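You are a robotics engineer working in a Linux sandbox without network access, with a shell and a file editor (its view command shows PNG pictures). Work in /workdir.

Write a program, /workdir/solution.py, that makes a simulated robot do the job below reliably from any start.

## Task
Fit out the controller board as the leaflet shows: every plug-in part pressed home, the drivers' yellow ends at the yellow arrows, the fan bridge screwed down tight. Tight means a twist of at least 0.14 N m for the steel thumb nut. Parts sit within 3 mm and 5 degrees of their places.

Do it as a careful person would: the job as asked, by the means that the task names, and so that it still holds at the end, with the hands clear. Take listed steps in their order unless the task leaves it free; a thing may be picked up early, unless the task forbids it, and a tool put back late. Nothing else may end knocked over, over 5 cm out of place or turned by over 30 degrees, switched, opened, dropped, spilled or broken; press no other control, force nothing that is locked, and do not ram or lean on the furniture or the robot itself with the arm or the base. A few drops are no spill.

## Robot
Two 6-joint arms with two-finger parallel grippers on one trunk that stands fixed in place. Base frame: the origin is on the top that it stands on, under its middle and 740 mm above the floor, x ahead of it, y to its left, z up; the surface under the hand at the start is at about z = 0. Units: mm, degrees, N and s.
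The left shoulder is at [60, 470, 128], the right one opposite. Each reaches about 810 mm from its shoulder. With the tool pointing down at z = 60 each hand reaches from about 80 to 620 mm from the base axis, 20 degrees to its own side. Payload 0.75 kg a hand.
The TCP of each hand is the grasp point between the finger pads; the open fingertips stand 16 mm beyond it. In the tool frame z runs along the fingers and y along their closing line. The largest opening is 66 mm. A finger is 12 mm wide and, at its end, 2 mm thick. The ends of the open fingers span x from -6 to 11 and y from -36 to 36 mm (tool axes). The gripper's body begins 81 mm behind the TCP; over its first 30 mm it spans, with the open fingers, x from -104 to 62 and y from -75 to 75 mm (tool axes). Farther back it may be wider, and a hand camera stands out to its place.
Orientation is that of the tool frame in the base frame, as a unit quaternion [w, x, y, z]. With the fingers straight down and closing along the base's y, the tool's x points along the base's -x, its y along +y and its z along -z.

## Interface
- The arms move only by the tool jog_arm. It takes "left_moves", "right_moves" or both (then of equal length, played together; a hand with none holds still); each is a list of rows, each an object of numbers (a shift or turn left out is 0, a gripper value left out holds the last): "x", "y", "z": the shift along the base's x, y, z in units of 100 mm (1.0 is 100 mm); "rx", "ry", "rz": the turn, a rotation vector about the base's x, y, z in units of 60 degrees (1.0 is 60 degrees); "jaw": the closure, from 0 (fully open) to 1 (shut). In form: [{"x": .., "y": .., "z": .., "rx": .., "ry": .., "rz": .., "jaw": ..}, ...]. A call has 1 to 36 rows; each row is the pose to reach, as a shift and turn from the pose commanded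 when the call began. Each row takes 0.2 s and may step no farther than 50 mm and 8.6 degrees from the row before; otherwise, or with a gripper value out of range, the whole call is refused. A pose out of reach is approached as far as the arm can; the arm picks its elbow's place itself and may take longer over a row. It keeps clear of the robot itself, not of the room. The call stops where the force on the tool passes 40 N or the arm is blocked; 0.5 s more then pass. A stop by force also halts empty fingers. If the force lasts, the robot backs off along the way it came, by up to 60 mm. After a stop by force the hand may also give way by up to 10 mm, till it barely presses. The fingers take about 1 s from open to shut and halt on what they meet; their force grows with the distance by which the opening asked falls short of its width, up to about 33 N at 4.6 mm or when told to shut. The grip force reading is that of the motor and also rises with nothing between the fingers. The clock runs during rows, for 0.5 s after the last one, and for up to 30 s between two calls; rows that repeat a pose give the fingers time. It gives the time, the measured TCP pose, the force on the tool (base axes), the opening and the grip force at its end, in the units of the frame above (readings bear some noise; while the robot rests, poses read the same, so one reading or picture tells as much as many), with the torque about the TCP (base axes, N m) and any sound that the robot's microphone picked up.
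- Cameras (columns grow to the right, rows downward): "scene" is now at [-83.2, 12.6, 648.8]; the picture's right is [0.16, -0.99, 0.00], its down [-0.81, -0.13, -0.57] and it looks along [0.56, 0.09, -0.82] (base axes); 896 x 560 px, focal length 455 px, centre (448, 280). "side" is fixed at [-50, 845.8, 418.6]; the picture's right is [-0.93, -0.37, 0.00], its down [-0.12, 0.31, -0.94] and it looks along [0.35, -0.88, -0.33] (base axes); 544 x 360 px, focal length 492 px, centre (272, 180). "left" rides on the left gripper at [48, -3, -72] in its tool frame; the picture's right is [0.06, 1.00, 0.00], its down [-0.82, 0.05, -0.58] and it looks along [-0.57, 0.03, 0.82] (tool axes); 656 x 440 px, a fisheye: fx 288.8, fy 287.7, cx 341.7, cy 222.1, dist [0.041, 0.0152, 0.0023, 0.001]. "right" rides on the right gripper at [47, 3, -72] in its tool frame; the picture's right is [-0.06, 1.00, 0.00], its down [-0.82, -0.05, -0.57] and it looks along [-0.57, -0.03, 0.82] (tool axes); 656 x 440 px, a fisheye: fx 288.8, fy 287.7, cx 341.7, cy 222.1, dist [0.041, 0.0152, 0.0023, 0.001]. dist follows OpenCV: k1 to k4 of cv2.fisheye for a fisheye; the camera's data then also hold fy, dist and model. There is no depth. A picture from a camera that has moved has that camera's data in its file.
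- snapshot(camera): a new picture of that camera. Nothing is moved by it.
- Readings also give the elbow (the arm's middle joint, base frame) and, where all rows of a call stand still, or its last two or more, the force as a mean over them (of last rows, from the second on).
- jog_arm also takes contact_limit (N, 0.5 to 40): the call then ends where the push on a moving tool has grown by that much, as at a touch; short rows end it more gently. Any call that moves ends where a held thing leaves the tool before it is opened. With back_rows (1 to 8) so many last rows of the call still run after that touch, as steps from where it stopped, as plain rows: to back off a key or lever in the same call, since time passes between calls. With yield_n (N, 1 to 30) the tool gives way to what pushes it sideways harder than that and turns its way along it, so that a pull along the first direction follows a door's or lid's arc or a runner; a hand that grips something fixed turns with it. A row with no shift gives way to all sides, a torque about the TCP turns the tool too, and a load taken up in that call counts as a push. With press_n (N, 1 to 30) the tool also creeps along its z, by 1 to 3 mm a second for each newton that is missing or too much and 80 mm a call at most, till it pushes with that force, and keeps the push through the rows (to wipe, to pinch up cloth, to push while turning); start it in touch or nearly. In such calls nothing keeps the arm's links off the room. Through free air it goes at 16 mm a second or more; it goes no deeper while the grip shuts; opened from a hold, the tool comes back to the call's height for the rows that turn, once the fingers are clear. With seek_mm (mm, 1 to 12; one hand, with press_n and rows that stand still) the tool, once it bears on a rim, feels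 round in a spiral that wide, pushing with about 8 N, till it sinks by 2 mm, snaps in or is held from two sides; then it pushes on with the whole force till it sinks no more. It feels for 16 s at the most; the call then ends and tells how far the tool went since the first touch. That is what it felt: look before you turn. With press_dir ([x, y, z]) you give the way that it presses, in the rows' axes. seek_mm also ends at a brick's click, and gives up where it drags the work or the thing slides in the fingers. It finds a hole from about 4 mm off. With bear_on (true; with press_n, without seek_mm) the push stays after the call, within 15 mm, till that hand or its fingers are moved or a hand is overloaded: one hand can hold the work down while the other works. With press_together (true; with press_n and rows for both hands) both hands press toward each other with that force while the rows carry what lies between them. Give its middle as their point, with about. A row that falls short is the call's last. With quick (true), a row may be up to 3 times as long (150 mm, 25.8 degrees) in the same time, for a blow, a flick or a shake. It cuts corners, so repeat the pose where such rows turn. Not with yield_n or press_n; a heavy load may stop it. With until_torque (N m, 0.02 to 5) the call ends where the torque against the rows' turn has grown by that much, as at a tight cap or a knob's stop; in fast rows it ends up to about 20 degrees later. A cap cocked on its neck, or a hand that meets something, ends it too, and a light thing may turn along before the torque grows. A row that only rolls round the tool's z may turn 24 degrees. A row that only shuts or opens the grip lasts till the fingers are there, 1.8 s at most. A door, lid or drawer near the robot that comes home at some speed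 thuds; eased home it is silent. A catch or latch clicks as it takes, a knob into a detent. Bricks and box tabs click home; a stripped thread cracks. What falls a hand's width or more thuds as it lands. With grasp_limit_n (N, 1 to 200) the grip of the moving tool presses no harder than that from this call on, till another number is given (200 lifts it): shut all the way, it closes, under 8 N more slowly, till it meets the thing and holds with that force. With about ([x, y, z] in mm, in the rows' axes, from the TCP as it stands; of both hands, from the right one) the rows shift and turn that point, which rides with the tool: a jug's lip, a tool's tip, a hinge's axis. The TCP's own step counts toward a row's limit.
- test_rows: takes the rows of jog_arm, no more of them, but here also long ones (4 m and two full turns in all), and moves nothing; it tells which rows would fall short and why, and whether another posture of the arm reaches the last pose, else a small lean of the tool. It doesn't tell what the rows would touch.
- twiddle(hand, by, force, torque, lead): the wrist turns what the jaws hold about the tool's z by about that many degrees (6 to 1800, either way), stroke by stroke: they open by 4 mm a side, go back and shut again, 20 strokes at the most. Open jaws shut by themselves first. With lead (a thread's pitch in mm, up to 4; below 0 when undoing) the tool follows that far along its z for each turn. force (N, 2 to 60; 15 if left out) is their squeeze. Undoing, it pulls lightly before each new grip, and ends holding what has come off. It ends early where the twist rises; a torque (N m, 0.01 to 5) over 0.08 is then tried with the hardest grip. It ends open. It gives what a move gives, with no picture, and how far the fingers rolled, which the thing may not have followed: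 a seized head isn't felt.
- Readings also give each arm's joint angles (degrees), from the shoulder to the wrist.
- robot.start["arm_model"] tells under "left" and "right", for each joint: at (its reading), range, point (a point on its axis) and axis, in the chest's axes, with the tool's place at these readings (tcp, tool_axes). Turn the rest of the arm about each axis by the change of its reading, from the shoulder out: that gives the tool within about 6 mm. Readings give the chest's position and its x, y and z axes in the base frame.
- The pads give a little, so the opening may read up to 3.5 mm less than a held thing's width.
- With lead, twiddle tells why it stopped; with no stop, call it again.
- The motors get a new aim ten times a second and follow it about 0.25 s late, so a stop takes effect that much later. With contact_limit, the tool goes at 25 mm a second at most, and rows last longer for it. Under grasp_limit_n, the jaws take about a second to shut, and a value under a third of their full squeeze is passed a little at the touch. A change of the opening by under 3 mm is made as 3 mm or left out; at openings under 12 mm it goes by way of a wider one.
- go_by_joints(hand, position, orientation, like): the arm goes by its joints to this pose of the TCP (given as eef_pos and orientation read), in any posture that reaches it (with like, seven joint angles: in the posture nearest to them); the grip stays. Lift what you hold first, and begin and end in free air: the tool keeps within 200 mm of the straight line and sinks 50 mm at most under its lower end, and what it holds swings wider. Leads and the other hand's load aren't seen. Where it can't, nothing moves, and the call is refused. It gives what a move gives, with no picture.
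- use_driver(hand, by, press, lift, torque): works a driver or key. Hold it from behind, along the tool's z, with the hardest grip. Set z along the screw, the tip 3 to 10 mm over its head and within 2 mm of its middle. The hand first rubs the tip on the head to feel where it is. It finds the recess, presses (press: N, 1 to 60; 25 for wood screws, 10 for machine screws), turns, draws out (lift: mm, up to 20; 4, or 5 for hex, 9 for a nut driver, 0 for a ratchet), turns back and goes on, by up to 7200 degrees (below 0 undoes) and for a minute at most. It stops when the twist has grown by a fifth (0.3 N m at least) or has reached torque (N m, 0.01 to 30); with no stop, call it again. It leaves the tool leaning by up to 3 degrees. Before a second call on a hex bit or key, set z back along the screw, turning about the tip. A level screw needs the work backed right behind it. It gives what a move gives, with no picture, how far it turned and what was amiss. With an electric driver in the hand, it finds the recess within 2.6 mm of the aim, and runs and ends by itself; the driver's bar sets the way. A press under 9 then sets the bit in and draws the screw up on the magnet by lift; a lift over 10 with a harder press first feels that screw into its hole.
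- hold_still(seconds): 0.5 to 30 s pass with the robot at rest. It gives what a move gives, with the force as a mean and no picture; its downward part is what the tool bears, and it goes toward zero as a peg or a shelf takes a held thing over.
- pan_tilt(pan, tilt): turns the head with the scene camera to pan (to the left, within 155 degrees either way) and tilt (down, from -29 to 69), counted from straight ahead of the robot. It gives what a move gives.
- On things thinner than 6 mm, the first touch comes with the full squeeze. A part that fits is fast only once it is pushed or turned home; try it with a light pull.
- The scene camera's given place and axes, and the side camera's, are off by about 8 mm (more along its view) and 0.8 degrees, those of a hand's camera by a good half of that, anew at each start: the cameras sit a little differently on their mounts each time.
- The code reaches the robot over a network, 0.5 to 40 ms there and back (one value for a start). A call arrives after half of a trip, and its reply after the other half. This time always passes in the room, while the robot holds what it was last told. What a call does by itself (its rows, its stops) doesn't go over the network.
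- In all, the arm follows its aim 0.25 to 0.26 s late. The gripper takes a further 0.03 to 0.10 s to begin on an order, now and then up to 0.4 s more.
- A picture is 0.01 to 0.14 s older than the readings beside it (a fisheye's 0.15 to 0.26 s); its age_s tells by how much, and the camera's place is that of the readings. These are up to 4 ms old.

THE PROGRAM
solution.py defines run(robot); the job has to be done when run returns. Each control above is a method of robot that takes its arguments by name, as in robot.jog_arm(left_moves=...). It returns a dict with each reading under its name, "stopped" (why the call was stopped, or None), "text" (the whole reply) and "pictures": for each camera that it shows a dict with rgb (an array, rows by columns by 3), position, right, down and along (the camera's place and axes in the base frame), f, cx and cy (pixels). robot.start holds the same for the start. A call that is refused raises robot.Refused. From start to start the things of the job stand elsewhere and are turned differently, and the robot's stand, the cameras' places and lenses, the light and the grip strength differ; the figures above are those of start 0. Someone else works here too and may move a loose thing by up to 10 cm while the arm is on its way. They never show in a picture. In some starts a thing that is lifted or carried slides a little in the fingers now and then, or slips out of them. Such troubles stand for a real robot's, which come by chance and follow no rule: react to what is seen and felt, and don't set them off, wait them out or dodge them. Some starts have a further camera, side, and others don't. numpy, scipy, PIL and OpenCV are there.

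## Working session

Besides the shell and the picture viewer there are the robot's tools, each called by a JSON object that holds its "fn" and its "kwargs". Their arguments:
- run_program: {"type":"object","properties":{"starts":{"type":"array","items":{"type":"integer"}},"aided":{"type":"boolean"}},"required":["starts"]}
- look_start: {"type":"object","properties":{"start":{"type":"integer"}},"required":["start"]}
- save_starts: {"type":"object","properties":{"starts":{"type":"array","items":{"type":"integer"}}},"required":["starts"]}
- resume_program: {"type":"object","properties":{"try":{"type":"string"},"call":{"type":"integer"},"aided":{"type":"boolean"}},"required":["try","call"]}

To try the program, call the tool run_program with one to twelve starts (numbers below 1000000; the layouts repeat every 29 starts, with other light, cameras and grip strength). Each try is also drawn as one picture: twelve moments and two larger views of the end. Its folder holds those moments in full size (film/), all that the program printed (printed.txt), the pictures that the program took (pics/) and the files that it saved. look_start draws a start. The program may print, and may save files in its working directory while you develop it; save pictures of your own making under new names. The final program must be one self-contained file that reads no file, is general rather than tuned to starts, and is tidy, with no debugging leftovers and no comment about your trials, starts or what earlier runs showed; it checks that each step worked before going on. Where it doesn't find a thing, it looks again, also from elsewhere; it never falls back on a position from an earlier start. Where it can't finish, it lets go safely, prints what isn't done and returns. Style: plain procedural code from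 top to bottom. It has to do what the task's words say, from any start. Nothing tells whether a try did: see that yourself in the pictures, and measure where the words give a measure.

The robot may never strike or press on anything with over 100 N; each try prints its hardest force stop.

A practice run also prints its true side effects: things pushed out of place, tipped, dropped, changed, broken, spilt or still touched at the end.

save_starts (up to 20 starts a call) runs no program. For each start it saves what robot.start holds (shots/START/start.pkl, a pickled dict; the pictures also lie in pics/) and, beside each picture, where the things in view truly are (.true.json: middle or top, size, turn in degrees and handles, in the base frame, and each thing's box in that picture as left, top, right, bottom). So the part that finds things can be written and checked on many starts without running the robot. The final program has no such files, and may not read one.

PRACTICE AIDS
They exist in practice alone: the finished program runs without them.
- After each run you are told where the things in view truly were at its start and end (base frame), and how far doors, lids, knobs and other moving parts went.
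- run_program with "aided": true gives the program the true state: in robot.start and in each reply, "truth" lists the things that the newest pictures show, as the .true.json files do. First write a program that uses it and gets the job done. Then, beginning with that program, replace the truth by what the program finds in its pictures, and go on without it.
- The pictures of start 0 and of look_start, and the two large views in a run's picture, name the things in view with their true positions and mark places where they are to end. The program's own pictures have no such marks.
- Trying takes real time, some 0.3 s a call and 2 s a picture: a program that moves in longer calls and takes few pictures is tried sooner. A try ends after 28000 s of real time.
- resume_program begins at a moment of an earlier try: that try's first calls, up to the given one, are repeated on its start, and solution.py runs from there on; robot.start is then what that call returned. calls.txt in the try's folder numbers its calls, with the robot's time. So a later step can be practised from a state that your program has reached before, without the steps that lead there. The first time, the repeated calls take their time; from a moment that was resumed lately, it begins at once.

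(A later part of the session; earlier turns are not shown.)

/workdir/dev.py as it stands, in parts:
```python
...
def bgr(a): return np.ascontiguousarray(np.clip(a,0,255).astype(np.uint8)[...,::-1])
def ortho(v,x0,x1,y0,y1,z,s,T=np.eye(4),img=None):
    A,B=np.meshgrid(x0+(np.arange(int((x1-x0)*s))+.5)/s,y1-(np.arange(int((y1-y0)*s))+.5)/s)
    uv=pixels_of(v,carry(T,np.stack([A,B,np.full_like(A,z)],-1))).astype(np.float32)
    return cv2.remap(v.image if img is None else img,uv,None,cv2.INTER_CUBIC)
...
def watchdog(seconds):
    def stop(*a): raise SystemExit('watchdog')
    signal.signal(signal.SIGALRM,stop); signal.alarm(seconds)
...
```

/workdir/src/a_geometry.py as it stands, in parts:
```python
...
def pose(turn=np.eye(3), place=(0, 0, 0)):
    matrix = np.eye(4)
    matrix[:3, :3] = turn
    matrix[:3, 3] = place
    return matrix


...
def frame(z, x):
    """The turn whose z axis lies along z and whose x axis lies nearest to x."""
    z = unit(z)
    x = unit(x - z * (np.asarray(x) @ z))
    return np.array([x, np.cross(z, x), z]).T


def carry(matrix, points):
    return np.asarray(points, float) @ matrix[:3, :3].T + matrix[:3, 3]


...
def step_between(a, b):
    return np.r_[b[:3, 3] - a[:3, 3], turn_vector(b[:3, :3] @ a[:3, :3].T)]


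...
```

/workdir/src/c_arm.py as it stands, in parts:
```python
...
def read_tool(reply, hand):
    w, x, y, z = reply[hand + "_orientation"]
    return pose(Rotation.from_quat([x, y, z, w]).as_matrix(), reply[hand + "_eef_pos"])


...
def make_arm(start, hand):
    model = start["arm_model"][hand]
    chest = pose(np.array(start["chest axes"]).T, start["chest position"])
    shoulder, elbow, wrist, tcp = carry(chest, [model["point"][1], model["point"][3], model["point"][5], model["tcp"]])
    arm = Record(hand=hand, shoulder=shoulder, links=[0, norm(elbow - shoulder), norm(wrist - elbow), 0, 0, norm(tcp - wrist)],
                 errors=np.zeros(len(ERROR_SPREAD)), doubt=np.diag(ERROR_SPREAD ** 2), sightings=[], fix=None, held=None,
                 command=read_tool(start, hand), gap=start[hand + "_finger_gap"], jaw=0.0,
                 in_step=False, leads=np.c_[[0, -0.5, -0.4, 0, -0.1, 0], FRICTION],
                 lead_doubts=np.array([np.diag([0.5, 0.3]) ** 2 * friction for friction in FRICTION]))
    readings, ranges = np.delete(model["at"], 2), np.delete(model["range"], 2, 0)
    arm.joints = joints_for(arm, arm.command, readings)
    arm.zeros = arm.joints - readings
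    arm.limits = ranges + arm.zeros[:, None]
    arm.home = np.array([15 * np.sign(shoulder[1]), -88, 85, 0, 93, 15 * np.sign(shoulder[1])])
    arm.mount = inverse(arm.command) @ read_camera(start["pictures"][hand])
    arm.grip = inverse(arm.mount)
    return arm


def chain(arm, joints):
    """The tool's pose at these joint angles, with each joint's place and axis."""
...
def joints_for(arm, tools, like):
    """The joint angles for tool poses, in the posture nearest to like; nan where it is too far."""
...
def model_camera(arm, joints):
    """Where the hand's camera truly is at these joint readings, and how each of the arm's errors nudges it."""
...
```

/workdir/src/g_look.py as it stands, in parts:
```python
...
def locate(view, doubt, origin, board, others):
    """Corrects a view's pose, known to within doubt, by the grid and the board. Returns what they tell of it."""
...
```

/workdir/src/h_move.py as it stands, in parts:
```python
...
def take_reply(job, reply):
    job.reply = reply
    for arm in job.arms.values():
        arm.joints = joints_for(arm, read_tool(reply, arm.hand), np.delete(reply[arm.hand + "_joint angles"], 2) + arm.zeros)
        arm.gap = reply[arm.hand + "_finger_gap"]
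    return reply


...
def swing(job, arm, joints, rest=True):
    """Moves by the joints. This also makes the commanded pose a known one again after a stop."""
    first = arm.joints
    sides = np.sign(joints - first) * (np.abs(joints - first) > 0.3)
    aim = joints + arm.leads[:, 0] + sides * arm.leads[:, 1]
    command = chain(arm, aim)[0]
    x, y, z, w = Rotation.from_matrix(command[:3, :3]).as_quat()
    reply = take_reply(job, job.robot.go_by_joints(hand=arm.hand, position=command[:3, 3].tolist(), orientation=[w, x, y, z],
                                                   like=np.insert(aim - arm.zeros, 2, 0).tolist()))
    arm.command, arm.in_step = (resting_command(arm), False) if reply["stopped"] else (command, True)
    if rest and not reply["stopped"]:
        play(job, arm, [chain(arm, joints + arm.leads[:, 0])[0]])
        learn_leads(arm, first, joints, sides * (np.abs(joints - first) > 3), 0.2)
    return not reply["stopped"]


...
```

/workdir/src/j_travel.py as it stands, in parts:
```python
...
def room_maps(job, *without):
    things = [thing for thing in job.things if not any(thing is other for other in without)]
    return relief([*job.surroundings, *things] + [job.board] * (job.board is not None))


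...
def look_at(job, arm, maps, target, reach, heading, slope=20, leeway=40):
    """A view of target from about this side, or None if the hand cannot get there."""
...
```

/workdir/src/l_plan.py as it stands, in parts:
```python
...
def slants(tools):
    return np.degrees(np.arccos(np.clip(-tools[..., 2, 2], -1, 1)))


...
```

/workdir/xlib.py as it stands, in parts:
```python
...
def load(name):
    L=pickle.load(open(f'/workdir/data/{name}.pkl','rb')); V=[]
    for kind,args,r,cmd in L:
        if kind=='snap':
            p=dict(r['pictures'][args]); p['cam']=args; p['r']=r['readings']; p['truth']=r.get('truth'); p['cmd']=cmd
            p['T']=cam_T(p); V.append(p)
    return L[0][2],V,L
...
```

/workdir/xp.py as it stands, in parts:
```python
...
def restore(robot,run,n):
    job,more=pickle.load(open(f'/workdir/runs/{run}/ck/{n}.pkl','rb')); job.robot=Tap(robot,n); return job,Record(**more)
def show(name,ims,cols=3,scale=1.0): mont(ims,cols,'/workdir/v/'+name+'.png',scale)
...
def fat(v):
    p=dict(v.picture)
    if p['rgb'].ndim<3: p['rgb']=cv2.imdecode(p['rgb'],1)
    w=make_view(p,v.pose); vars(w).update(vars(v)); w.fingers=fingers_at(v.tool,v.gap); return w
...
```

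View /workdir/v/a.png

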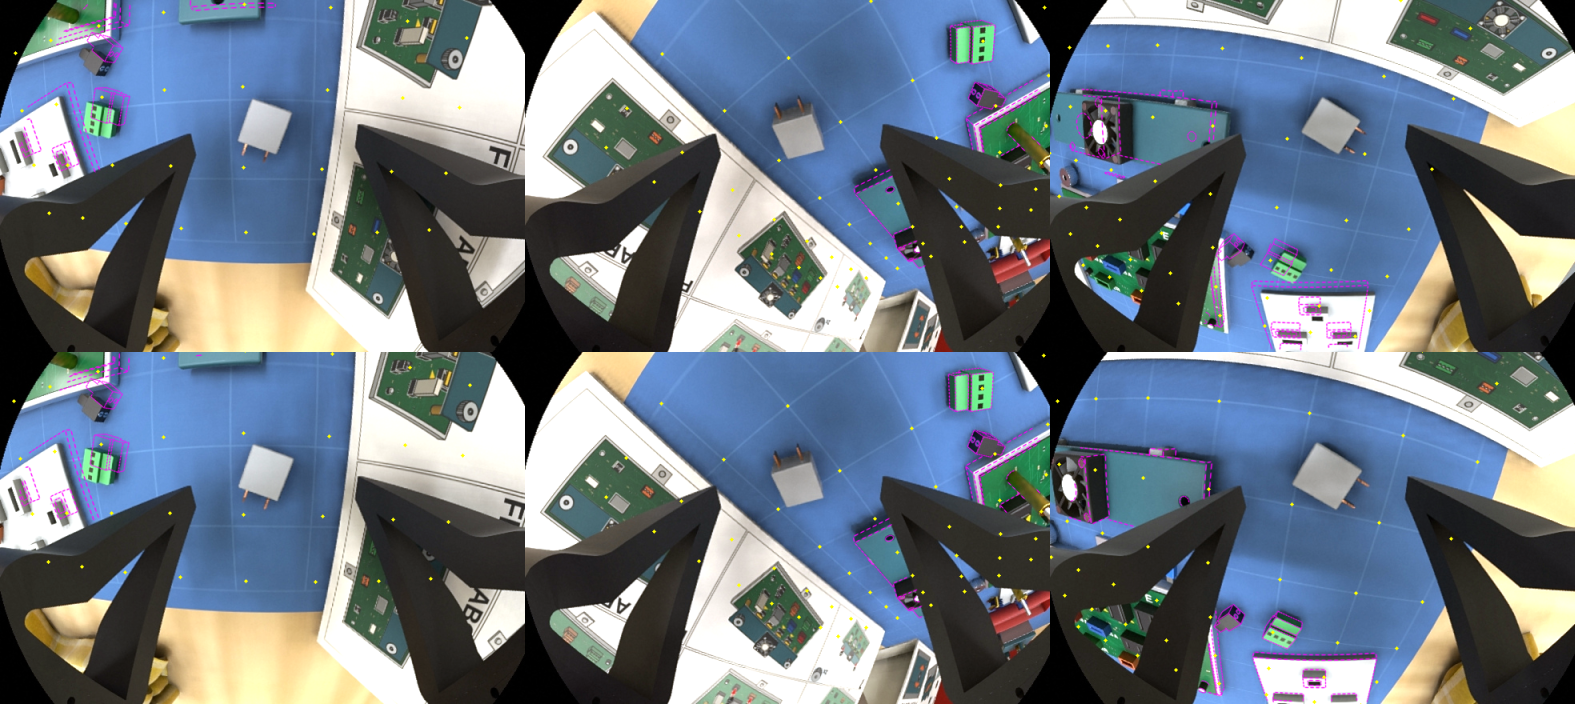

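```bash
cd /workdir; cat > t28.py <<'E'
from xp import *
watchdog(560)
st=sys.argv[1]; run='runs/019_start'+st
ck=sorted(glob.glob(run+'/ck/*.pkl'),key=lambda f:int(f.split('/')[-1][:-4]))[0]
job,_=pickle.load(open(ck,'rb')); out=[]
for f in sorted(glob.glob(run+'/shots/*.pkl')):
    V,t,K=pickle.load(open(f,'rb'))
    for v in V:
        a=job.arms[v.hand]; cam,M=model_camera(a,v.joints); p=v.pose; ok=v.located; met=v.marks_met
        if not v.located:
            w=fat(v); w.pose=cam; D=M[:,:6]@np.diag([.5,.5,.5,2,2,2])**2@M[:,:6].T+np.diag((2*MODEL_NOISE)**2)
            C=locate(w,D,job.grid,job.board,[]); met=w.marks_met; p=w.pose; ok=met[0]>0.6*met[1] and met[1]>30
        s=step_between(cam,p); W=1/MODEL_NOISE
        dq=np.linalg.solve((M[:,:6].T*W**2)@M[:,:6]+np.diag(np.array([.3,.3,.3,2,2,2])**-2.),(M[:,:6].T*W**2)@s)
        out.append((v.hand,v.joints,p,ok,v.gap))
        if np.abs(dq).max()>0.6 or not ok: print(f[-7:-4],v.hand,v.located,ok,tuple(map(int,met)),v.joints.round(),'gap %.0f'%v.gap,'slant %.0f'%slants(v.tool),'pitch %.0f'%(v.joints[[1,2,4]].sum()),dq.round(1))
print(len(out)); pickle.dump((out,job.arms),open('data/sight_%s.pkl'%st,'wb'))
E
(timeout 570 python t28.py 2 > o2.txt; timeout 500 python t28.py 11 > o11.txt) & (timeout 570 python t28.py 3 > o3.txt;  timeout 500 python t28.py 8 > o8.txt); wait; for s in 2 11 3 8; do echo S$s; head -24 o$s.txt; tail -1 o$s.txt; done
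```

```text
S2
012 right False True (98, 109) [ -48.  -29.   32.   -9.   75. -134.] gap 66 slant 14 pitch 79 [-0.   0.1 -0.1 -0.  -2.3 -0.1]
012 right False True (172, 178) [-56. -29.  33.  12.  76. 136.] gap 66 slant 14 pitch 79 [ 0.   0.1 -0.1 -0.1 -2.5  0. ]
015 right False True (99, 108) [ -48.  -30.   33.   -9.   76. -133.] gap 66 slant 14 pitch 79 [-0.   0.  -0.1 -0.1 -2.3 -0. ]
015 right True True (169, 185) [-56. -30.  34.  12.  76. 136.] gap 66 slant 15 pitch 80 [ 0.   0.1 -0.1 -0.2 -2.2  0.3]
016 right False True (107, 120) [ -48.  -29.   33.   -9.   76. -134.] gap 66 slant 14 pitch 80 [-0.   0.1 -0.1 -0.  -2.3 -0. ]
016 right True True (192, 207) [-56. -28.  33.  11.  75. 136.] gap 66 slant 14 pitch 81 [ 0.   0.1 -0.1 -0.2 -2.4  0.1]
017 right True True (114, 117) [ -49.  -39.   44.   -5.   73. -159.] gap 66 slant 15 pitch 77 [-0.1  0.1 -0.1  0.1 -2.3 -0.1]
018 right False True (100, 114) [ -50.  -31.   43.   -5.   66. -159.] gap 32 slant 14 pitch 78 [ 0.   0.1 -0.1 -0.2 -2.2 -0. ]
019 right False True (104, 119) [ -48.  -29.   33.   -9.   75. -133.] gap 66 slant 15 pitch 79 [-0.   0.  -0.1 -0.1 -2.3 -0. ]
019 right True True (164, 177) [-56. -31.  33.  12.  75. 136.] gap 66 slant 17 pitch 78 [ 0.   0.  -0.1 -0.2 -2.2  0.1]
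020 right True True (147, 163) [-56. -27.  33.  11.  76. 136.] gap 66 slant 14 pitch 81 [-0.1  0.5  0.1 -0.  -2.2  0.1]
021 right False True (103, 112) [ -49.  -35.   45.   -5.   66. -159.] gap 66 slant 15 pitch 76 [ 0.   0.1 -0.1 -0.1 -2.2 -0.1]
022 right False True (82, 91) [ -48.  -29.   33.   -8.   75. -134.] gap 66 slant 14 pitch 79 [-0.   0.  -0.1 -0.1 -2.1 -0.1]
022 right True True (134, 148) [-56. -28.  32.  11.  76. 136.] gap 66 slant 15 pitch 80 [ 0.   0.1 -0.1 -0.1 -2.3  0.1]
023 right False True (110, 119) [ -49.  -33.   44.   -5.   66. -159.] gap 66 slant 14 pitch 77 [ 0.   0.  -0.1 -0.1 -2.3 -0.1]
024 right True True (77, 82) [ -48.  -30.   33.   -8.   76. -133.] gap 66 slant 16 pitch 78 [-0.   0.1 -0.  -0.  -2.3 -0. ]
024 right True True (144, 154) [-56. -30.  33.  11.  76. 136.] gap 66 slant 15 pitch 79 [-0.   0.1 -0.1 -0.1 -2.4  0. ]
48
48
S11
008 right True True (73, 80) [-63. -59.  82.  -6.  69. 108.] gap 66 slant 3 pitch 92 [ 0.1  0.2 -0.1 -0.2  1.5  0.4]
011 right True True (68, 81) [-63. -59.  82.  -6.  69. 108.] gap 66 slant 3 pitch 92 [ 0.2  0.2 -0.2 -0.2  1.4  0.4]
56
56
S3
014 right True True (123, 134) [-69. -44.  62.  17.  67. 109.] gap 46 slant 15 pitch 85 [-0.1 -0.3  0.3  0.   2.3  0. ]
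015 right False True (90, 104) [-68. -40.  62.  17.  62. 108.] gap 21 slant 15 pitch 84 [-0.1 -0.1  0.2  0.1  2.4  0.2]
016 right True True (94, 101) [-68. -41.  60.  16.  66. 109.] gap 11 slant 15 pitch 85 [-0.1 -0.1  0.3 -0.   2.1 -0.1]
017 right False True (222, 232) [-81. -65.  99.  66.  37.  94.] gap 11 slant 48 pitch 71 [-0.3 -0.2  0.4 -0.   2.4 -0.1]
018 right False True (230, 238) [-81. -65.  99.  66.  37.  94.] gap 11 slant 48 pitch 71 [-0.3 -0.2  0.4 -0.1  2.4 -0. ]
028 right True True (160, 163) [-71. -46.  58.  16.  74. 108.] gap 48 slant 15 pitch 86 [-0.1 -0.3  0.1  0.2  2.3 -0.1]
029 right True True (99, 107) [-69. -40.  61.  17.  63. 107.] gap 21 slant 16 pitch 85 [-0.1 -0.1  0.3  0.1  2.2 -0.2]
030 right True True (104, 112) [-68. -40.  59.  16.  66. 108.] gap 11 slant 15 pitch 86 [-0.1 -0.1  0.3  0.1  2.2 -0.2]
031 right True True (165, 214) [-83. -65. 104.  85.  38.  74.] gap 11 slant 58 pitch 77 [-0.6 -0.   0.5  0.1  2.8 -0.4]
032 right True True (247, 262) [-82. -66. 102.  73.  35.  86.] gap 11 slant 51 pitch 72 [-0.2 -0.2  0.5 -0.4  2.3  0.2]
51
51
S8
001 right True True (129, 134) [-63. -50.  68.  -5.  73. 110.] gap 66 slant 3 pitch 91 [-0.   0.  -0.   0.1 -1.3 -0. ]
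002 right True True (142, 145) [-63. -51.  68.  -5.  73. 109.] gap 66 slant 3 pitch 89 [-0.   0.1 -0.1  0.1 -1.2  0. ]
003 right True True (144, 149) [-63. -51.  68.  -5.  73. 109.] gap 66 slant 3 pitch 90 [-0.   0.  -0.   0.1 -1.2  0. ]
009 right True True (241, 247) [-71. -43.  58. -19.  79. 120.] gap 66 slant 18 pitch 94 [ 0.   0.  -0.1 -0.1 -1.2  0.1]
013 right True True (210, 218) [-71. -41.  58. -19.  79. 120.] gap 66 slant 18 pitch 96 [ 0.   0.1 -0.  -0.1 -1.2  0.1]
017 right True True (213, 219) [-71. -41.  58. -19.  79. 120.] gap 66 slant 18 pitch 96 [ 0.1  0.1 -0.  -0.1 -1.2  0.1]
021 right True True (201, 207) [-71. -40.  58. -19.  79. 120.] gap 66 slant 18 pitch 97 [ 0.1  0.1 -0.  -0.1 -1.2  0.1]
025 right True True (239, 248) [-71. -43.  59. -19.  79. 120.] gap 66 slant 17 pitch 95 [ 0.1  0.1 -0.1 -0.1 -1.2  0.1]
029 right True True (203, 212) [-71. -41.  58. -19.  79. 120.] gap 66 slant 18 pitch 96 [ 0.1  0.1 -0.  -0.2 -1.3  0.1]
033 right True True (205, 216) [-72. -41.  58. -19.  79. 120.] gap 66 slant 18 pitch 97 [ 0.1  0.1 -0.1 -0.2 -1.3  0.2]
041 right True True (178, 179) [-70. -52.  70. -12.  77. 118.] gap 66 slant 10 pitch 94 [ 0.1  0.2 -0.  -0.1 -1.3  0.2]
045 right True True (180, 183) [-70. -52.  70. -12.  77. 117.] gap 66 slant 10 pitch 95 [ 0.   0.1  0.  -0.1 -1.3  0.2]
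049 right True True (177, 179) [-70. -54.  70. -11.  77. 117.] gap 66 slant 10 pitch 93 [ 0.   0.1  0.  -0.  -1.3  0.1]
053 right True True (177, 180) [-70. -52.  70. -12.  77. 117.] gap 66 slant 10 pitch 94 [ 0.1  0.1 -0.1 -0.1 -1.2  0.1]
057 right True True (180, 183) [-70. -54.  70. -11.  77. 117.] gap 66 slant 9 pitch 93 [ 0.1  0.1 -0.  -0.  -1.2  0.1]
061 right True True (177, 178) [-70. -54.  70. -12.  77. 117.] gap 66 slant 10 pitch 93 [ 0.1  0.1 -0.1 -0.  -1.2  0.1]
065 right True True (178, 182) [-70. -53.  70. -12.  77. 117.] gap 66 slant 10 pitch 94 [ 0.1  0.2  0.  -0.1 -1.2  0.1]
108
108
```

```bash
cd /workdir; cat > t29.py <<'E'
from xp import *
import matplotlib; matplotlib.use('Agg'); import matplotlib.pyplot as plt
fig,ax=plt.subplots(2,4,figsize=(16,8))
for c,st in enumerate(('2','11','3','8')):
    out,arms=pickle.load(open('data/sight_%s.pkl'%st,'rb'))
    for r,h in enumerate(('left','right')):
        a=arms[h]; rows=[]
        for q,p in [(s.joints,s.pose) for s in a.sightings]+[(o[1],o[2]) for o in out if o[0]==h and o[3]]:
            cam,M=model_camera(a,q); s=step_between(cam,p); W=1/MODEL_NOISE
            dq=np.linalg.solve((M[:,:6].T*W**2)@M[:,:6]+np.diag(np.array([.3,.3,.3,2,2,2])**-2.),(M[:,:6].T*W**2)@s)
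            T,P,A=chain(a,q); 
            rows.append([np.cross(T[:3,0],-Z)@A[4],np.cross(T[:3,2],-Z)@A[4],dq[4],dq[3],dq[5]])
        rows=np.array(rows); sc=ax[r,c].scatter(rows[:,0],rows[:,1],c=rows[:,2],cmap='coolwarm',vmin=-2.5,vmax=2.5,edgecolors='k'); ax[r,c].set_title(st+' '+h+' sd4 %.2f sd6 %.2f'%(rows[:,3].std(),rows[:,4].std())); ax[r,c].grid()
plt.tight_layout(); plt.savefig('v/a.png',dpi=80)
E
timeout 100 python t29.py
```

```text
Traceback (most recent call last):
  File "/workdir/t29.py", line 2, in <module>
    import matplotlib; matplotlib.use('Agg'); import matplotlib.pyplot as plt
    ^^^^^^^^^^^^^^^^^
ModuleNotFoundError: No module named 'matplotlib'
```

View /workdir/v/a.png

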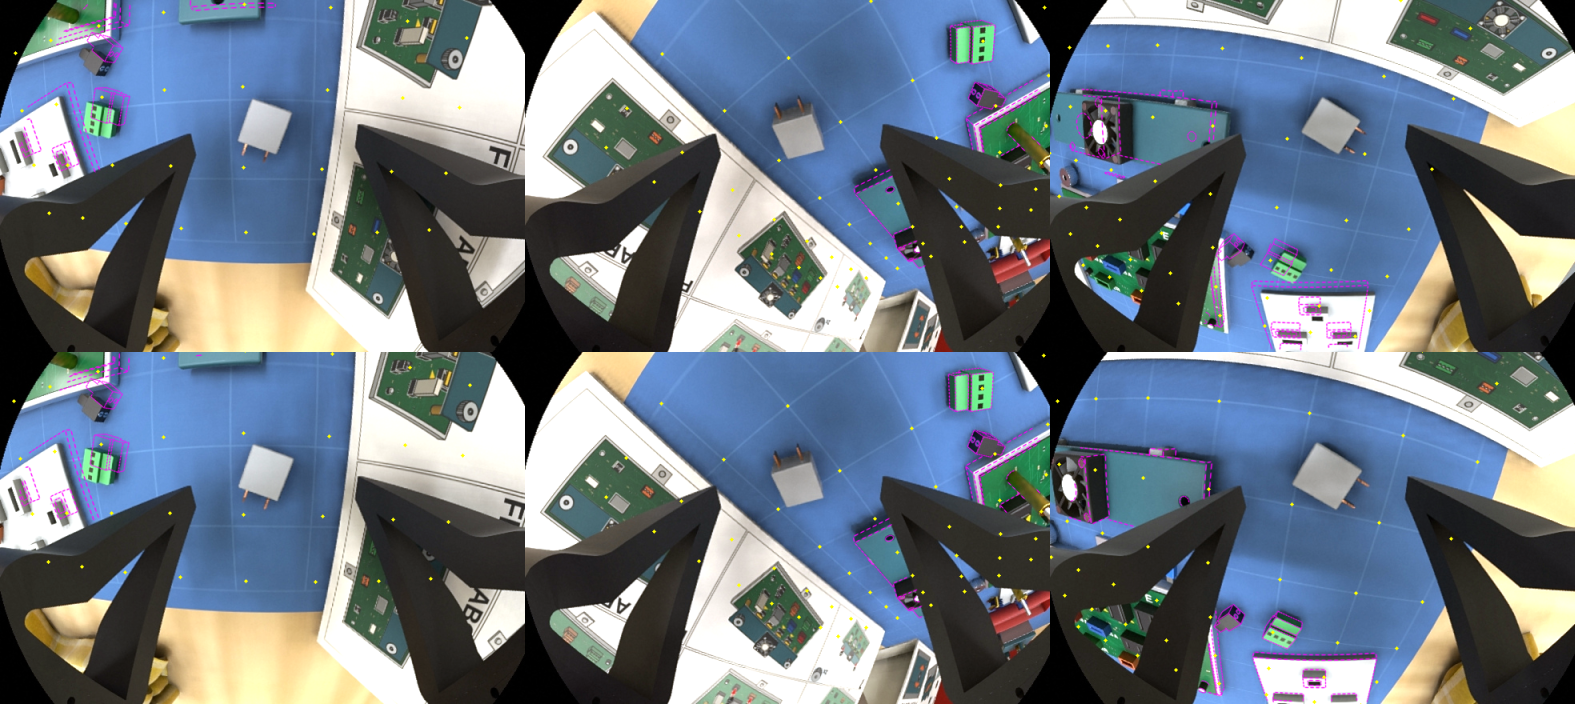

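```bash
cd /workdir; cat > t29.py <<'E'
from xp import *
for c,st in enumerate(('2','11','3','8')):
    out,arms=pickle.load(open('data/sight_%s.pkl'%st,'rb'))
    for r,h in enumerate(('left','right')):
        a=arms[h]; rows=[]
        for q,p in [(s.joints,s.pose) for s in a.sightings]+[(o[1],o[2]) for o in out if o[0]==h and o[3]]:
            cam,M=model_camera(a,q); s=step_between(cam,p); W=1/MODEL_NOISE
            dq=np.linalg.solve((M[:,:6].T*W**2)@M[:,:6]+np.diag(np.array([.3,.3,.3,2,2,2])**-2.),(M[:,:6].T*W**2)@s)
            T,P,A=chain(a,q); 
            rows.append([q[5],q[[1,2,4]].sum(),q[3],dq[4],dq[3],dq[5]])
        rows=np.array(rows); print(st,h,len(rows),'sd',rows[:,3:].std(0),a.errors[:6])
        key=np.round(rows[:,:3]/[12,6,12]); _,i=np.unique(key,axis=0,return_index=True)
        print('   '+' '.join('%d/%d:%.1f'%tuple(r[[0,1,3]]) for r in rows[i]))
E
timeout 100 python t29.py
```

```text
2 left 21 sd [0.08 0.13 0.12] [-0.4   0.07 -0.14  1.07  1.09  0.38]
   -102/88:0.0 -98/88:-0.0 -47/88:0.0 -39/89:0.1 -2/86:0.1 -5/89:0.0 26/89:-0.0 41/90:-0.2 44/86:0.0 53/90:0.0 69/89:-0.0 100/90:-0.1 121/77:0.1 125/88:0.0
2 right 44 sd [1.1  0.09 0.09] [ 0.45 -0.05  0.07 -1.16  1.21  2.07]
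   -158/77:-2.3 -133/78:-2.3 -137/88:0.0 -101/89:0.0 -76/81:-0.0 -64/89:0.2 1/79:-0.1 1/81:-0.2 -2/89:-0.1 28/90:-0.2 84/89:-0.0 101/87:0.2 103/89:-0.1 135/79:-2.5
11 left 42 sd [0.11 0.13 0.12] [ 1.13 -0.23  0.27 -3.67  0.94 -0.58]
   -152/88:-0.1 -134/88:-0.0 -120/95:-0.1 -106/88:-0.0 -113/91:0.1 -95/88:-0.0 -44/88:-0.1 -37/88:0.1 -29/87:-0.0 -9/90:0.1 -2/79:0.2 -4/89:0.0 42/89:-0.0 54/90:-0.0 72/89:-0.1 97/89:-0.1 123/88:0.1 126/88:-0.0 156/90:0.2
11 right 31 sd [0.4  0.11 0.13] [-0.92 -0.16 -0.03  3.42 -0.95 -0.91]
   -129/90:0.1 -95/91:-0.1 -57/91:0.1 -48/91:-0.3 4/91:-0.1 6/89:-0.1 31/90:-0.0 90/92:0.0 110/91:0.1
3 left 33 sd [0.1  0.09 0.09] [ 0.31  0.28  0.08 -0.89 -0.77  1.24]
   -118/89:-0.1 -102/90:-0.0 -98/90:-0.1 -47/90:-0.1 -40/90:0.1 -6/91:0.1 -4/88:-0.1 16/90:-0.1 39/91:0.1 52/90:-0.0 68/90:-0.0 68/101:0.1 96/90:-0.1 122/89:0.1
3 right 35 sd [1.11 0.13 0.13] [ 0.27 -0.15  0.06 -0.9  -0.8  -3.69]
   -129/90:0.1 -94/91:-0.1 -89/90:-0.1 -56/91:0.0 -47/90:0.1 4/91:-0.1 6/90:-0.1 30/90:-0.1 74/76:2.8 86/71:2.3 93/71:2.4 91/92:0.1 108/85:2.3 107/91:-0.1 107/89:-0.1
8 left 61 sd [0.07 0.09 0.07] [-0.73 -0.44 -0.17  2.57 -1.31  2.93]
   -105/92:-0.0 -100/91:-0.0 -43/92:0.0 -43/93:-0.2 -9/92:0.0 -14/93:-0.1 12/92:-0.0 11/93:0.0 38/92:0.1 52/90:0.0 67/92:0.0 95/92:-0.1 104/92:-0.1 105/94:-0.1 122/90:-0.0
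8 right 64 sd [0.54 0.07 0.08] [-0.28  0.08  0.08  1.54  0.59 -3.57]
   -129/88:0.0 -94/89:0.0 -56/90:0.1 -47/89:-0.0 4/89:-0.1 7/87:-0.1 6/95:-0.0 29/90:-0.1 91/89:0.1 111/88:-0.0 117/92:-1.2 120/94:-1.2 117/94:-1.3
```

```bash
cd /workdir; sed -n 60,75p runs/019_start8/calls.txt; head -5 runs/019_start8/log.txt | cut -c1-200; cat > solution.py <<'E'
import sys; sys.path.insert(0,'/workdir')
from xp import *
def run(robot):
    r=robot.hold_still(seconds=0.5)
    print(r['right_joint angles'],r['right_elbow'],r['right_eef_pos'],r['right_orientation'])
    job,_=pickle.load(open('/workdir/runs/019_start8/ck/62.pkl','rb'))
    a=job.arms['right']; print(a.zeros,a.limits.T); job.robot=robot; take_reply(job,r); print(a.joints)
E
```

```text
60 53.7 s snapshot
61 55.6 s go_by_joints
62 56.3 s jog_arm
63 88.1 s go_by_joints
64 88.8 s jog_arm
65 88.8 s snapshot
66 91.0 s go_by_joints
67 91.7 s jog_arm
68 91.8 s snapshot
69 96.1 s go_by_joints
70 96.8 s jog_arm
71 96.8 s snapshot
72 99.2 s go_by_joints
73 100.0 s jog_arm
74 100.0 s snapshot
75 101.5 s go_by_joints
56/62/43 stock [('red fuse', np.float64(0.6), 'ok'), ('driver', np.float64(0.52), 'ok'), ('orange plug', np.float64(0.46), 'ok'), ('green plug', np.float64(0.46), 'ok'), ('driver', np.float64(0.44), '
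CHECKPOINT 62 task 7
56/62/43 === task memory stick 
97/71/44 inspect memory stick trust -0.12 met 0.07 true [268.0, -34.0, 28.0] yaw -90.0 tilt 0, off [5.1 1.  3.3] tilt 61 #1
152/128/78 stock [('red fuse', np.float64(0.62), 'ok'), ('orange plug', np.float64(0.51), 'ok'), ('driver', np.float64(0.49), 'ok'), ('green plug', np.float64(0.49), 'ok'), ('relay', np.float64(0.45),
```

{"fn": "resume_program", "kwargs": {"try": "019_start8", "call": 71}}

```text
start 8: the program ran to its end; ended at 98 s after 1 calls; force stops 0; side effects: none; picture: runs/020_start8/film.png
truly, at the start (base frame, mm): fan bridge middle [404.0, 206.0, 22.0], turned 90.0 degrees; stepper driver middle [288.0, 364.0, 18.0], turned -99.0 degrees; stepper driver middle [218.0, 283.0, 8.0], turned 91.0 degrees; stepper driver middle [338.0, 356.0, 18.0], turned -99.0 degrees; stepper driver middle [373.0, 323.0, 12.0], turned -14.0 degrees; red fuse middle [115.0, -49.0, 3.0], turned -112.0 degrees; blue fuse middle [126.0, 114.0, 3.0], turned -155.0 degrees; grey relay middle [117.0, 186.0, 8.0], turned 112.0 degrees; memory stick middle [268.0, -34.0, 28.0], turned -90.0 degrees; green terminal plug middle [215.0, -3.0, 12.0], turned 125.0 degrees; orange terminal plug middle [284.0, -86.0, 6.0], turned 145.0 degrees; black terminal plug middle [359.0, 39.0, 11.0], turned 115.0 degrees; steel thumb nut middle [134.0, 296.0, 7.0], turned 168.0 degrees; steel thumb nut middle [192.0, 171.0, 8.0], turned 110.0 degrees; driver holder middle [284.0, 339.0, 6.0], turned -99.0 degrees; yellow towel middle [247.0, -194.0, 19.0], its own corners [[304.0, -247.0, 1.0], [344.0, -173.0, 1.0], [125.0, -161.0, 1.0], [178.0, -324.0, 1.0]], 27% lying open
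truly, at the end (base frame, mm): fan bridge middle [404.0, 206.0, 22.0], turned 90.0 degrees; stepper driver middle [288.0, 364.0, 18.0], turned -99.0 degrees; stepper driver middle [218.0, 283.0, 8.0], turned 91.0 degrees; stepper driver middle [338.0, 356.0, 18.0], turned -99.0 degrees; stepper driver middle [373.0, 323.0, 12.0], turned -14.0 degrees; red fuse middle [115.0, -49.0, 3.0], turned -112.0 degrees; blue fuse middle [126.0, 114.0, 3.0], turned -155.0 degrees; grey relay middle [117.0, 186.0, 8.0], turned 112.0 degrees; memory stick middle [268.0, -34.0, 28.0], turned -90.0 degrees; green terminal plug middle [215.0, -3.0, 12.0], turned 125.0 degrees; orange terminal plug middle [284.0, -86.0, 6.0], turned 145.0 degrees; black terminal plug middle [359.0, 39.0, 11.0], turned 115.0 degrees; steel thumb nut middle [134.0, 296.0, 7.0], turned 168.0 degrees; steel thumb nut middle [192.0, 171.0, 8.0], turned 110.0 degrees; plug holder middle [290.0, -8.0, 8.0], turned -90.0 degrees; yellow towel middle [247.0, -194.0, 19.0], its own corners [[304.0, -247.0, 1.0], [344.0, -173.0, 1.0], [125.0, -161.0, 1.0], [178.0, -324.0, 1.0]], 27% lying open
[63.0, 28.8, 0.0, 78.9, -175.3, -73.2, 70.3] [148.8, -294.1, 362.0] [263.4, -35.3, 71.8] [-0.008, 0.996, -0.076, -0.04]
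[ -0.13 -78.82 -11.24  -0.04  -0.09   0.51] [[-175.13 -182.82   -9.24 -175.04 -105.09 -174.49]
 [ 174.87   -8.82  166.76  174.96  125.91  175.51]]
[-63.01 -49.94  67.62  -4.79  73.3  109.68]
```

```bash
cd /workdir; python - <<'E'
import re
p='src/c_arm.py'; s=open(p).read()
s=s.replace("""    arm.zeros = arm.joints - readings
    arm.limits = ranges + arm.zeros[:, None]
""","""    arm.senses = np.sign(np.sum(np.delete(model["axis"], 2, 0) @ chest[:3, :3].T * chain(arm, arm.joints)[2], 1))
    arm.zeros = arm.joints - arm.senses * readings
    arm.limits = np.sort(arm.senses[:, None] * ranges, 1) + arm.zeros[:, None]
""")
open(p,'w').write(s)
p='src/h_move.py'; s=open(p).read()
s=s.replace("""        arm.joints = joints_for(arm, read_tool(reply, arm.hand), np.delete(reply[arm.hand + "_joint angles"], 2) + arm.zeros)
""","""        readings = np.delete(reply[arm.hand + "_joint angles"], 2)
        arm.joints = joints_for(arm, read_tool(reply, arm.hand), arm.senses * readings + arm.zeros)
""").replace("np.insert(aim - arm.zeros, 2, 0)","np.insert(arm.senses * (aim - arm.zeros), 2, 0)")
open(p,'w').write(s)
E
cat > t27.py <<'E'
from xp import *
for st in (0,3,8,21):
    S=pickle.load(open(f'shots/{st}/start.pkl','rb'))
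    for h in ('left','right'):
        a=make_arm(S,h); print(st,h,a.senses,a.zeros,a.joints)
E
timeout 100 python t27.py; cat t26.py; timeout 200 python t26.py; sed -n 110,211p src/k_find.py
```

```text
0 left [1. 1. 1. 1. 1. 1.] [ -0.05 -78.76 -11.25   0.02   0.     0.01] [ 24.98 -95.89  76.9   -0.12 109.29  24.83]
0 right [-1.  1.  1. -1.  1. -1.] [  0.01 -78.81 -11.19   0.    -0.07  -0.02] [ -0.03 -82.71  87.9    0.11  85.39  -0.16]
3 left [1. 1. 1. 1. 1. 1.] [ -0.06 -78.73 -11.27   0.02   0.03  -0.01] [ 30.94 -89.43  83.82  -0.02  96.02  30.83]
3 right [-1.  1.  1. -1.  1. -1.] [ -0.   -78.76 -11.24  -0.    -0.04  -0.05] [ -0.1  -82.68  87.76   0.12  85.37   0.12]
8 left [1. 1. 1. 1. 1. 1.] [ -0.02 -78.75 -11.26   0.    -0.01   0.05] [  35.1  -100.23   75.61    0.01  115.03   35.22]
8 right [-1.  1.  1. -1.  1. -1.] [  0.03 -78.82 -11.24   0.04  -0.09   0.07] [ -0.05 -82.7   87.75   0.    85.29   0.29]
21 left [1. 1. 1. 1. 1. 1.] [  0.05 -78.82 -11.23   0.01  -0.     0.14] [ 36.26 -90.44  76.9    0.02 103.95  36.26]
21 right [-1.  1.  1. -1.  1. -1.] [  0.04 -78.79 -11.24  -0.03   0.    -0.04] [  0.12 -82.6   87.75  -0.11  85.42  -0.1 ]
from xp import *
D=pickle.load(open('data/survey_0.pkl','rb')); p=D['start']['pictures']['scene']
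for st in (4,6,0): 
    p=load_pic(f'runs/018_start{st}/pics/000_scene.png' if st else 'start0/pics/000_scene.png'); print(place_of_board([make_view(p,read_camera(p))])[:2])
job,V,T,D=load_job(0); L=[t for t in job.things if t.kind=='leaflet'][0]
T=L.pose@pose(frame([-260,0,152],[0,-1,0]))
ims=[bgr(ortho(V[i],-210,210,0,220,0,2.2,T=T)) for i in (8,7)]
show('a',ims,2)
[[  1.   0.   0. 288.]
 [  0.   1.   0. 164.]]
[[  1.   0.   0. 290.]
 [  0.   1.   0. 168.]]
[[  1.   0.   0. 286.]
 [  0.   1.   0. 164.]]


# ---------------------------------------------------------------- finding the small parts

TELLING_PAINTS = {"driver": ("navy", "purple", "yellow", "gold"), "red fuse": ("red",), "blue fuse": ("blue",), "relay": ("grey",),
                  "memory stick": ("cream",), "green plug": ("green",), "orange plug": ("orange",), "black plug": ("black",),
                  "nut": ("steel",)}
DULL_KINDS = ("blue fuse", "black plug", "nut", "memory stick")
HEIGHTS, LEAST_TRUST = (4, 10, 16, 23, 32), 0.025


def expectation(view, known):
    """For every other pixel of a view: its colour's cell, how likely known things make that, and their range."""
    rows, columns = view.valid.shape
    rays = pixel_rays(view.lens, np.stack(np.meshgrid(np.arange(0, columns, 2), np.arange(0, rows, 2)), -1)) @ view.pose[:3, :3].T
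    hits = trace(known, view.pose[:3, 3], rays.reshape(-1, 3))
    cells = colour_cells(view.smooth[::2, ::2])
    odds = background_odds(cells, hits.paints.reshape(cells.shape), 0.9)
    return cells, odds, (hits.ranges.reshape(cells.shape) * open_pixels(view)[::2, ::2]).astype(np.float32)


def part_evidence(views, known, kinds):
    """For each kind, height and cell of the ground: how strongly the views speak for such a part there."""
    points = np.array([ground_at(height) for height in HEIGHTS], np.float32)
    totals, weights = dict.fromkeys(kinds, 0), 0.25
    for view in views:
        cells, odds, ranges = expectation(view, known)
        pixels = (pixels_of(view, points) / 2).astype(np.float32)
        reach = norm(points - view.pose[:3, 3], axis=-1)
        weight = (sample(ranges, pixels) > reach - 8) * (view.pose[2, 3] / reach) ** 2 * (200 / reach)
        weights = weights + weight
        for kind in kinds:
            evidence = np.max([paint_evidence(cells, odds, PAINT_NAMES.index(paint)) for paint in TELLING_PAINTS[kind]], 0)
            totals[kind] = totals[kind] + weight * sample(np.maximum(evidence, -0.7).astype(np.float32), pixels)
    return {kind: np.array([blur(level, 1.8) for level in total / weights]) for kind, total in totals.items()}


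def peaks(evidence, allowed, count):
    """The places of the highest peaks that stand alone, with their heights."""
    best = np.maximum(evidence.max(0), 0).astype(np.float32)
    best = (best - cv2.morphologyEx(best, cv2.MORPH_OPEN, np.ones((17, 17))) - blur(best, 8)) * allowed
    i, k = np.nonzero((best == cv2.dilate(best, np.ones((11, 11)))) & (best > 0))
    order = np.argsort(-best[i, k])[:count]
    return [(best[a, b], np.r_[GROUND[a, b], HEIGHTS[evidence[:, a, b].argmax()]]) for a, b in zip(i[order], k[order])]


def work_area(job):
    """How readily a part is taken to lie on each cell of the ground; less so on the board, whose print misleads."""
    places = carry(inverse(job.board.pose), ground_at(0))
    allowed = (places[..., 1] < 252) & (places[..., 0] > -270) & ((places[..., 0] < 175) | (places[..., 1] < 222))
    for thing in job.things:
        places = carry(inverse(thing.pose), ground_at(0))
        if thing.kind == "leaflet":
            allowed &= places[..., 0] < -5
        if thing.kind == "bench":
            allowed &= places[..., 1] > -30
    robot = footprint(job.surroundings[0].shape.firm, np.eye(4), allowed.shape, GROUND[0, 0])
    board = footprint(job.board.shape.firm[1:2], job.board.pose, allowed.shape, GROUND[0, 0])
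    return allowed * (1 - cv2.dilate(robot, np.ones((11, 11)))) * (1 - 0.6 * board)


def best_views(views, point, count):
    """Some views that show a point well and from different sides."""
    worths, sides, chosen = np.array([view_worth(view, point) for view in views]), unit([view.pose[:3, 3] - point for view in views]), []
    for _ in range(count):
        index = worths.argmax()
        if worths[index] > 0.03:
            chosen.append(views[index])
            worths = worths * np.minimum(1, norm(sides - sides[index], axis=1) / 0.6)
    return chosen


def centre_of(thing):
    return carry(thing.pose, thing.shape.middle)


def overlaps(thing, others):
    """Whether a thing takes up room that another one has."""
    points = carry(thing.pose, 0.6 * thing.shape.edges.points[::3] + 0.4 * thing.shape.middle)
    return any(np.mean(clearance(other.shape.bulk, carry(inverse(other.pose), points)) < -0.5) > 0.2 for other in others)


def find_parts(job, views, wanted):
    """The parts that the views show beyond the known things, of each kind up to as many as wanted names."""
    known, allowed, found = [job.board, *job.things], work_area(job), []
    for kinds in ([kind for kind in TELLING_PAINTS if kind not in DULL_KINDS], DULL_KINDS):
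        kinds = [kind for kind in kinds if kind in wanted]
        evidence, guesses = part_evidence(views, known + found, kinds), []
        for kind in kinds:
            spots = peaks(evidence[kind], allowed, wanted.count(kind) + 3)
            for height, spot in spots:
                if height > 0.25 * spots[0][0] and len(best_views(views, spot, 4)) > 1:
                    guesses.append(fit_part(kind, spot, best_views(views, spot, 4), known + found))
        for holder in [thing for thing in job.things if thing.kind == "plug holder" and "memory stick" in kinds]:
            stick = make_thing("memory stick", holder.pose @ shift(*STICK_POCKET))
            guesses.append(fit_part(stick.kind, centre_of(stick), best_views(views, centre_of(stick), 4), known + found, [stick.pose]))
        for thing in sorted(guesses, key=lambda thing: -thing.trust):
            if thing.trust > LEAST_TRUST and [t.kind for t in found].count(thing.kind) < wanted.count(thing.kind) \
                    and not overlaps(thing, [t for t in known + found if t.kind in PART_SOLIDS]):
                found.append(thing)
        job.guesses = getattr(job, "guesses", []) + guesses  # dev
    return found
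```

View /workdir/v/a.png

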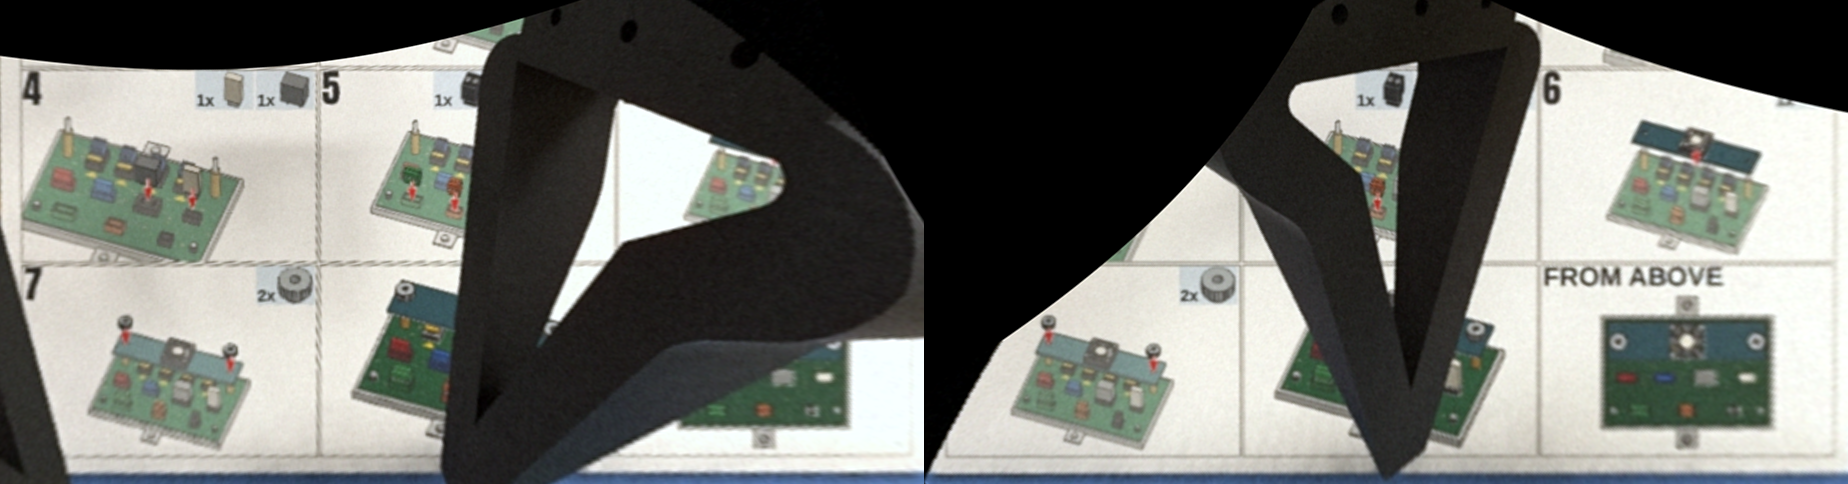

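```bash
cd /workdir; cat > solution.py <<'E'
import sys; sys.path.insert(0,'/workdir')
from xp import *
def run(robot):
    job,_=restore(robot,'019_start11',62)
    for h,a in job.arms.items():
        a.senses=np.array([1,1,1,1,1,1.] if h=='left' else [-1,1,1,-1,1,-1.])
    L=[t for t in job.things if t.kind=='leaflet'][0]; T=L.pose@pose(frame([-260,0,152],[0,-1,0])); a=job.arms['left']; maps=room_maps(job); ims=[]
    for (u,w) in ((0,130),(0,45),(-130,220),(0,220),(130,220),(-130,130)):
        v=None
        for reach in (125,140,160,190):
            for slope in (58,45,70):
                v=v or look_at(job,a,maps,carry(T,(u,w,0)),reach,0,slope,20)
        if v: ims.append(bgr(ortho(v,u-70,u+70,w-50,w+50,0,4.5,T=T)))
    show('b',ims,3)
E
python -c "
import cv2,numpy as np
ims=[cv2.imread('runs/019_start11/shots/%03d.jpg'%k) for k in (8,11)]
cv2.imwrite('v/a.png',np.hstack(ims))
"
```

```text
(no output)
```

{"fn": "resume_program", "kwargs": {"try": "019_start11", "call": 62}}

```text
start 11: the program ran to its end; ended at 71 s after 19 calls; force stops 0; side effects: none; picture: runs/021_start11/film.png
truly, at the start (base frame, mm): fan bridge middle [423.0, 192.0, 23.0], turned -92.0 degrees; stepper driver middle [86.0, 278.0, 12.0], turned 112.0 degrees; stepper driver middle [228.0, 304.0, 14.0], turned -140.0 degrees; stepper driver middle [340.0, 374.0, 18.0], turned -90.0 degrees; stepper driver middle [340.0, 322.0, 18.0], turned -90.0 degrees; red fuse middle [235.0, 40.0, 3.0], turned 12.0 degrees; blue fuse middle [187.0, 89.0, 3.0], turned -61.0 degrees; grey relay middle [92.0, 181.0, 8.0], turned -4.0 degrees; memory stick middle [194.0, -69.0, 28.0], turned -96.0 degrees; green terminal plug middle [318.0, 46.0, 6.0], turned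 13.0 degrees; orange terminal plug middle [238.0, -74.0, 18.0], turned -96.0 degrees; black terminal plug middle [385.0, 65.0, 5.0], turned -100.0 degrees; steel thumb nut middle [362.0, 129.0, 7.0], turned 178.0 degrees; steel thumb nut middle [102.0, 303.0, 7.0], turned -123.0 degrees; black thumb nut middle [280.0, 630.0, 94.0], turned -90.0 degrees; red scrap tray middle [295.0, 472.0, 12.0], turned -90.0 degrees
truly, at the end (base frame, mm): fan bridge middle [423.0, 192.0, 23.0], turned -92.0 degrees; stepper driver middle [86.0, 278.0, 12.0], turned 112.0 degrees; stepper driver middle [228.0, 304.0, 14.0], turned -140.0 degrees; stepper driver middle [340.0, 374.0, 18.0], turned -90.0 degrees; stepper driver middle [340.0, 322.0, 18.0], turned -90.0 degrees; red fuse middle [235.0, 40.0, 3.0], turned 12.0 degrees; blue fuse middle [187.0, 89.0, 3.0], turned -61.0 degrees; grey relay middle [92.0, 181.0, 8.0], turned -4.0 degrees; memory stick middle [194.0, -69.0, 28.0], turned -96.0 degrees; green terminal plug middle [318.0, 46.0, 6.0], turned 13.0 degrees; orange terminal plug middle [238.0, -74.0, 18.0], turned -96.0 degrees; black terminal plug middle [385.0, 65.0, 5.0], turned -100.0 degrees; steel thumb nut middle [362.0, 129.0, 7.0], turned 178.0 degrees; steel thumb nut middle [102.0, 303.0, 7.0], turned -123.0 degrees; controller leaflet middle [580.0, 119.0, 133.0], turned -87.0 degrees; bridge rest middle [423.0, 192.0, 6.0], turned -92.0 degrees
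```

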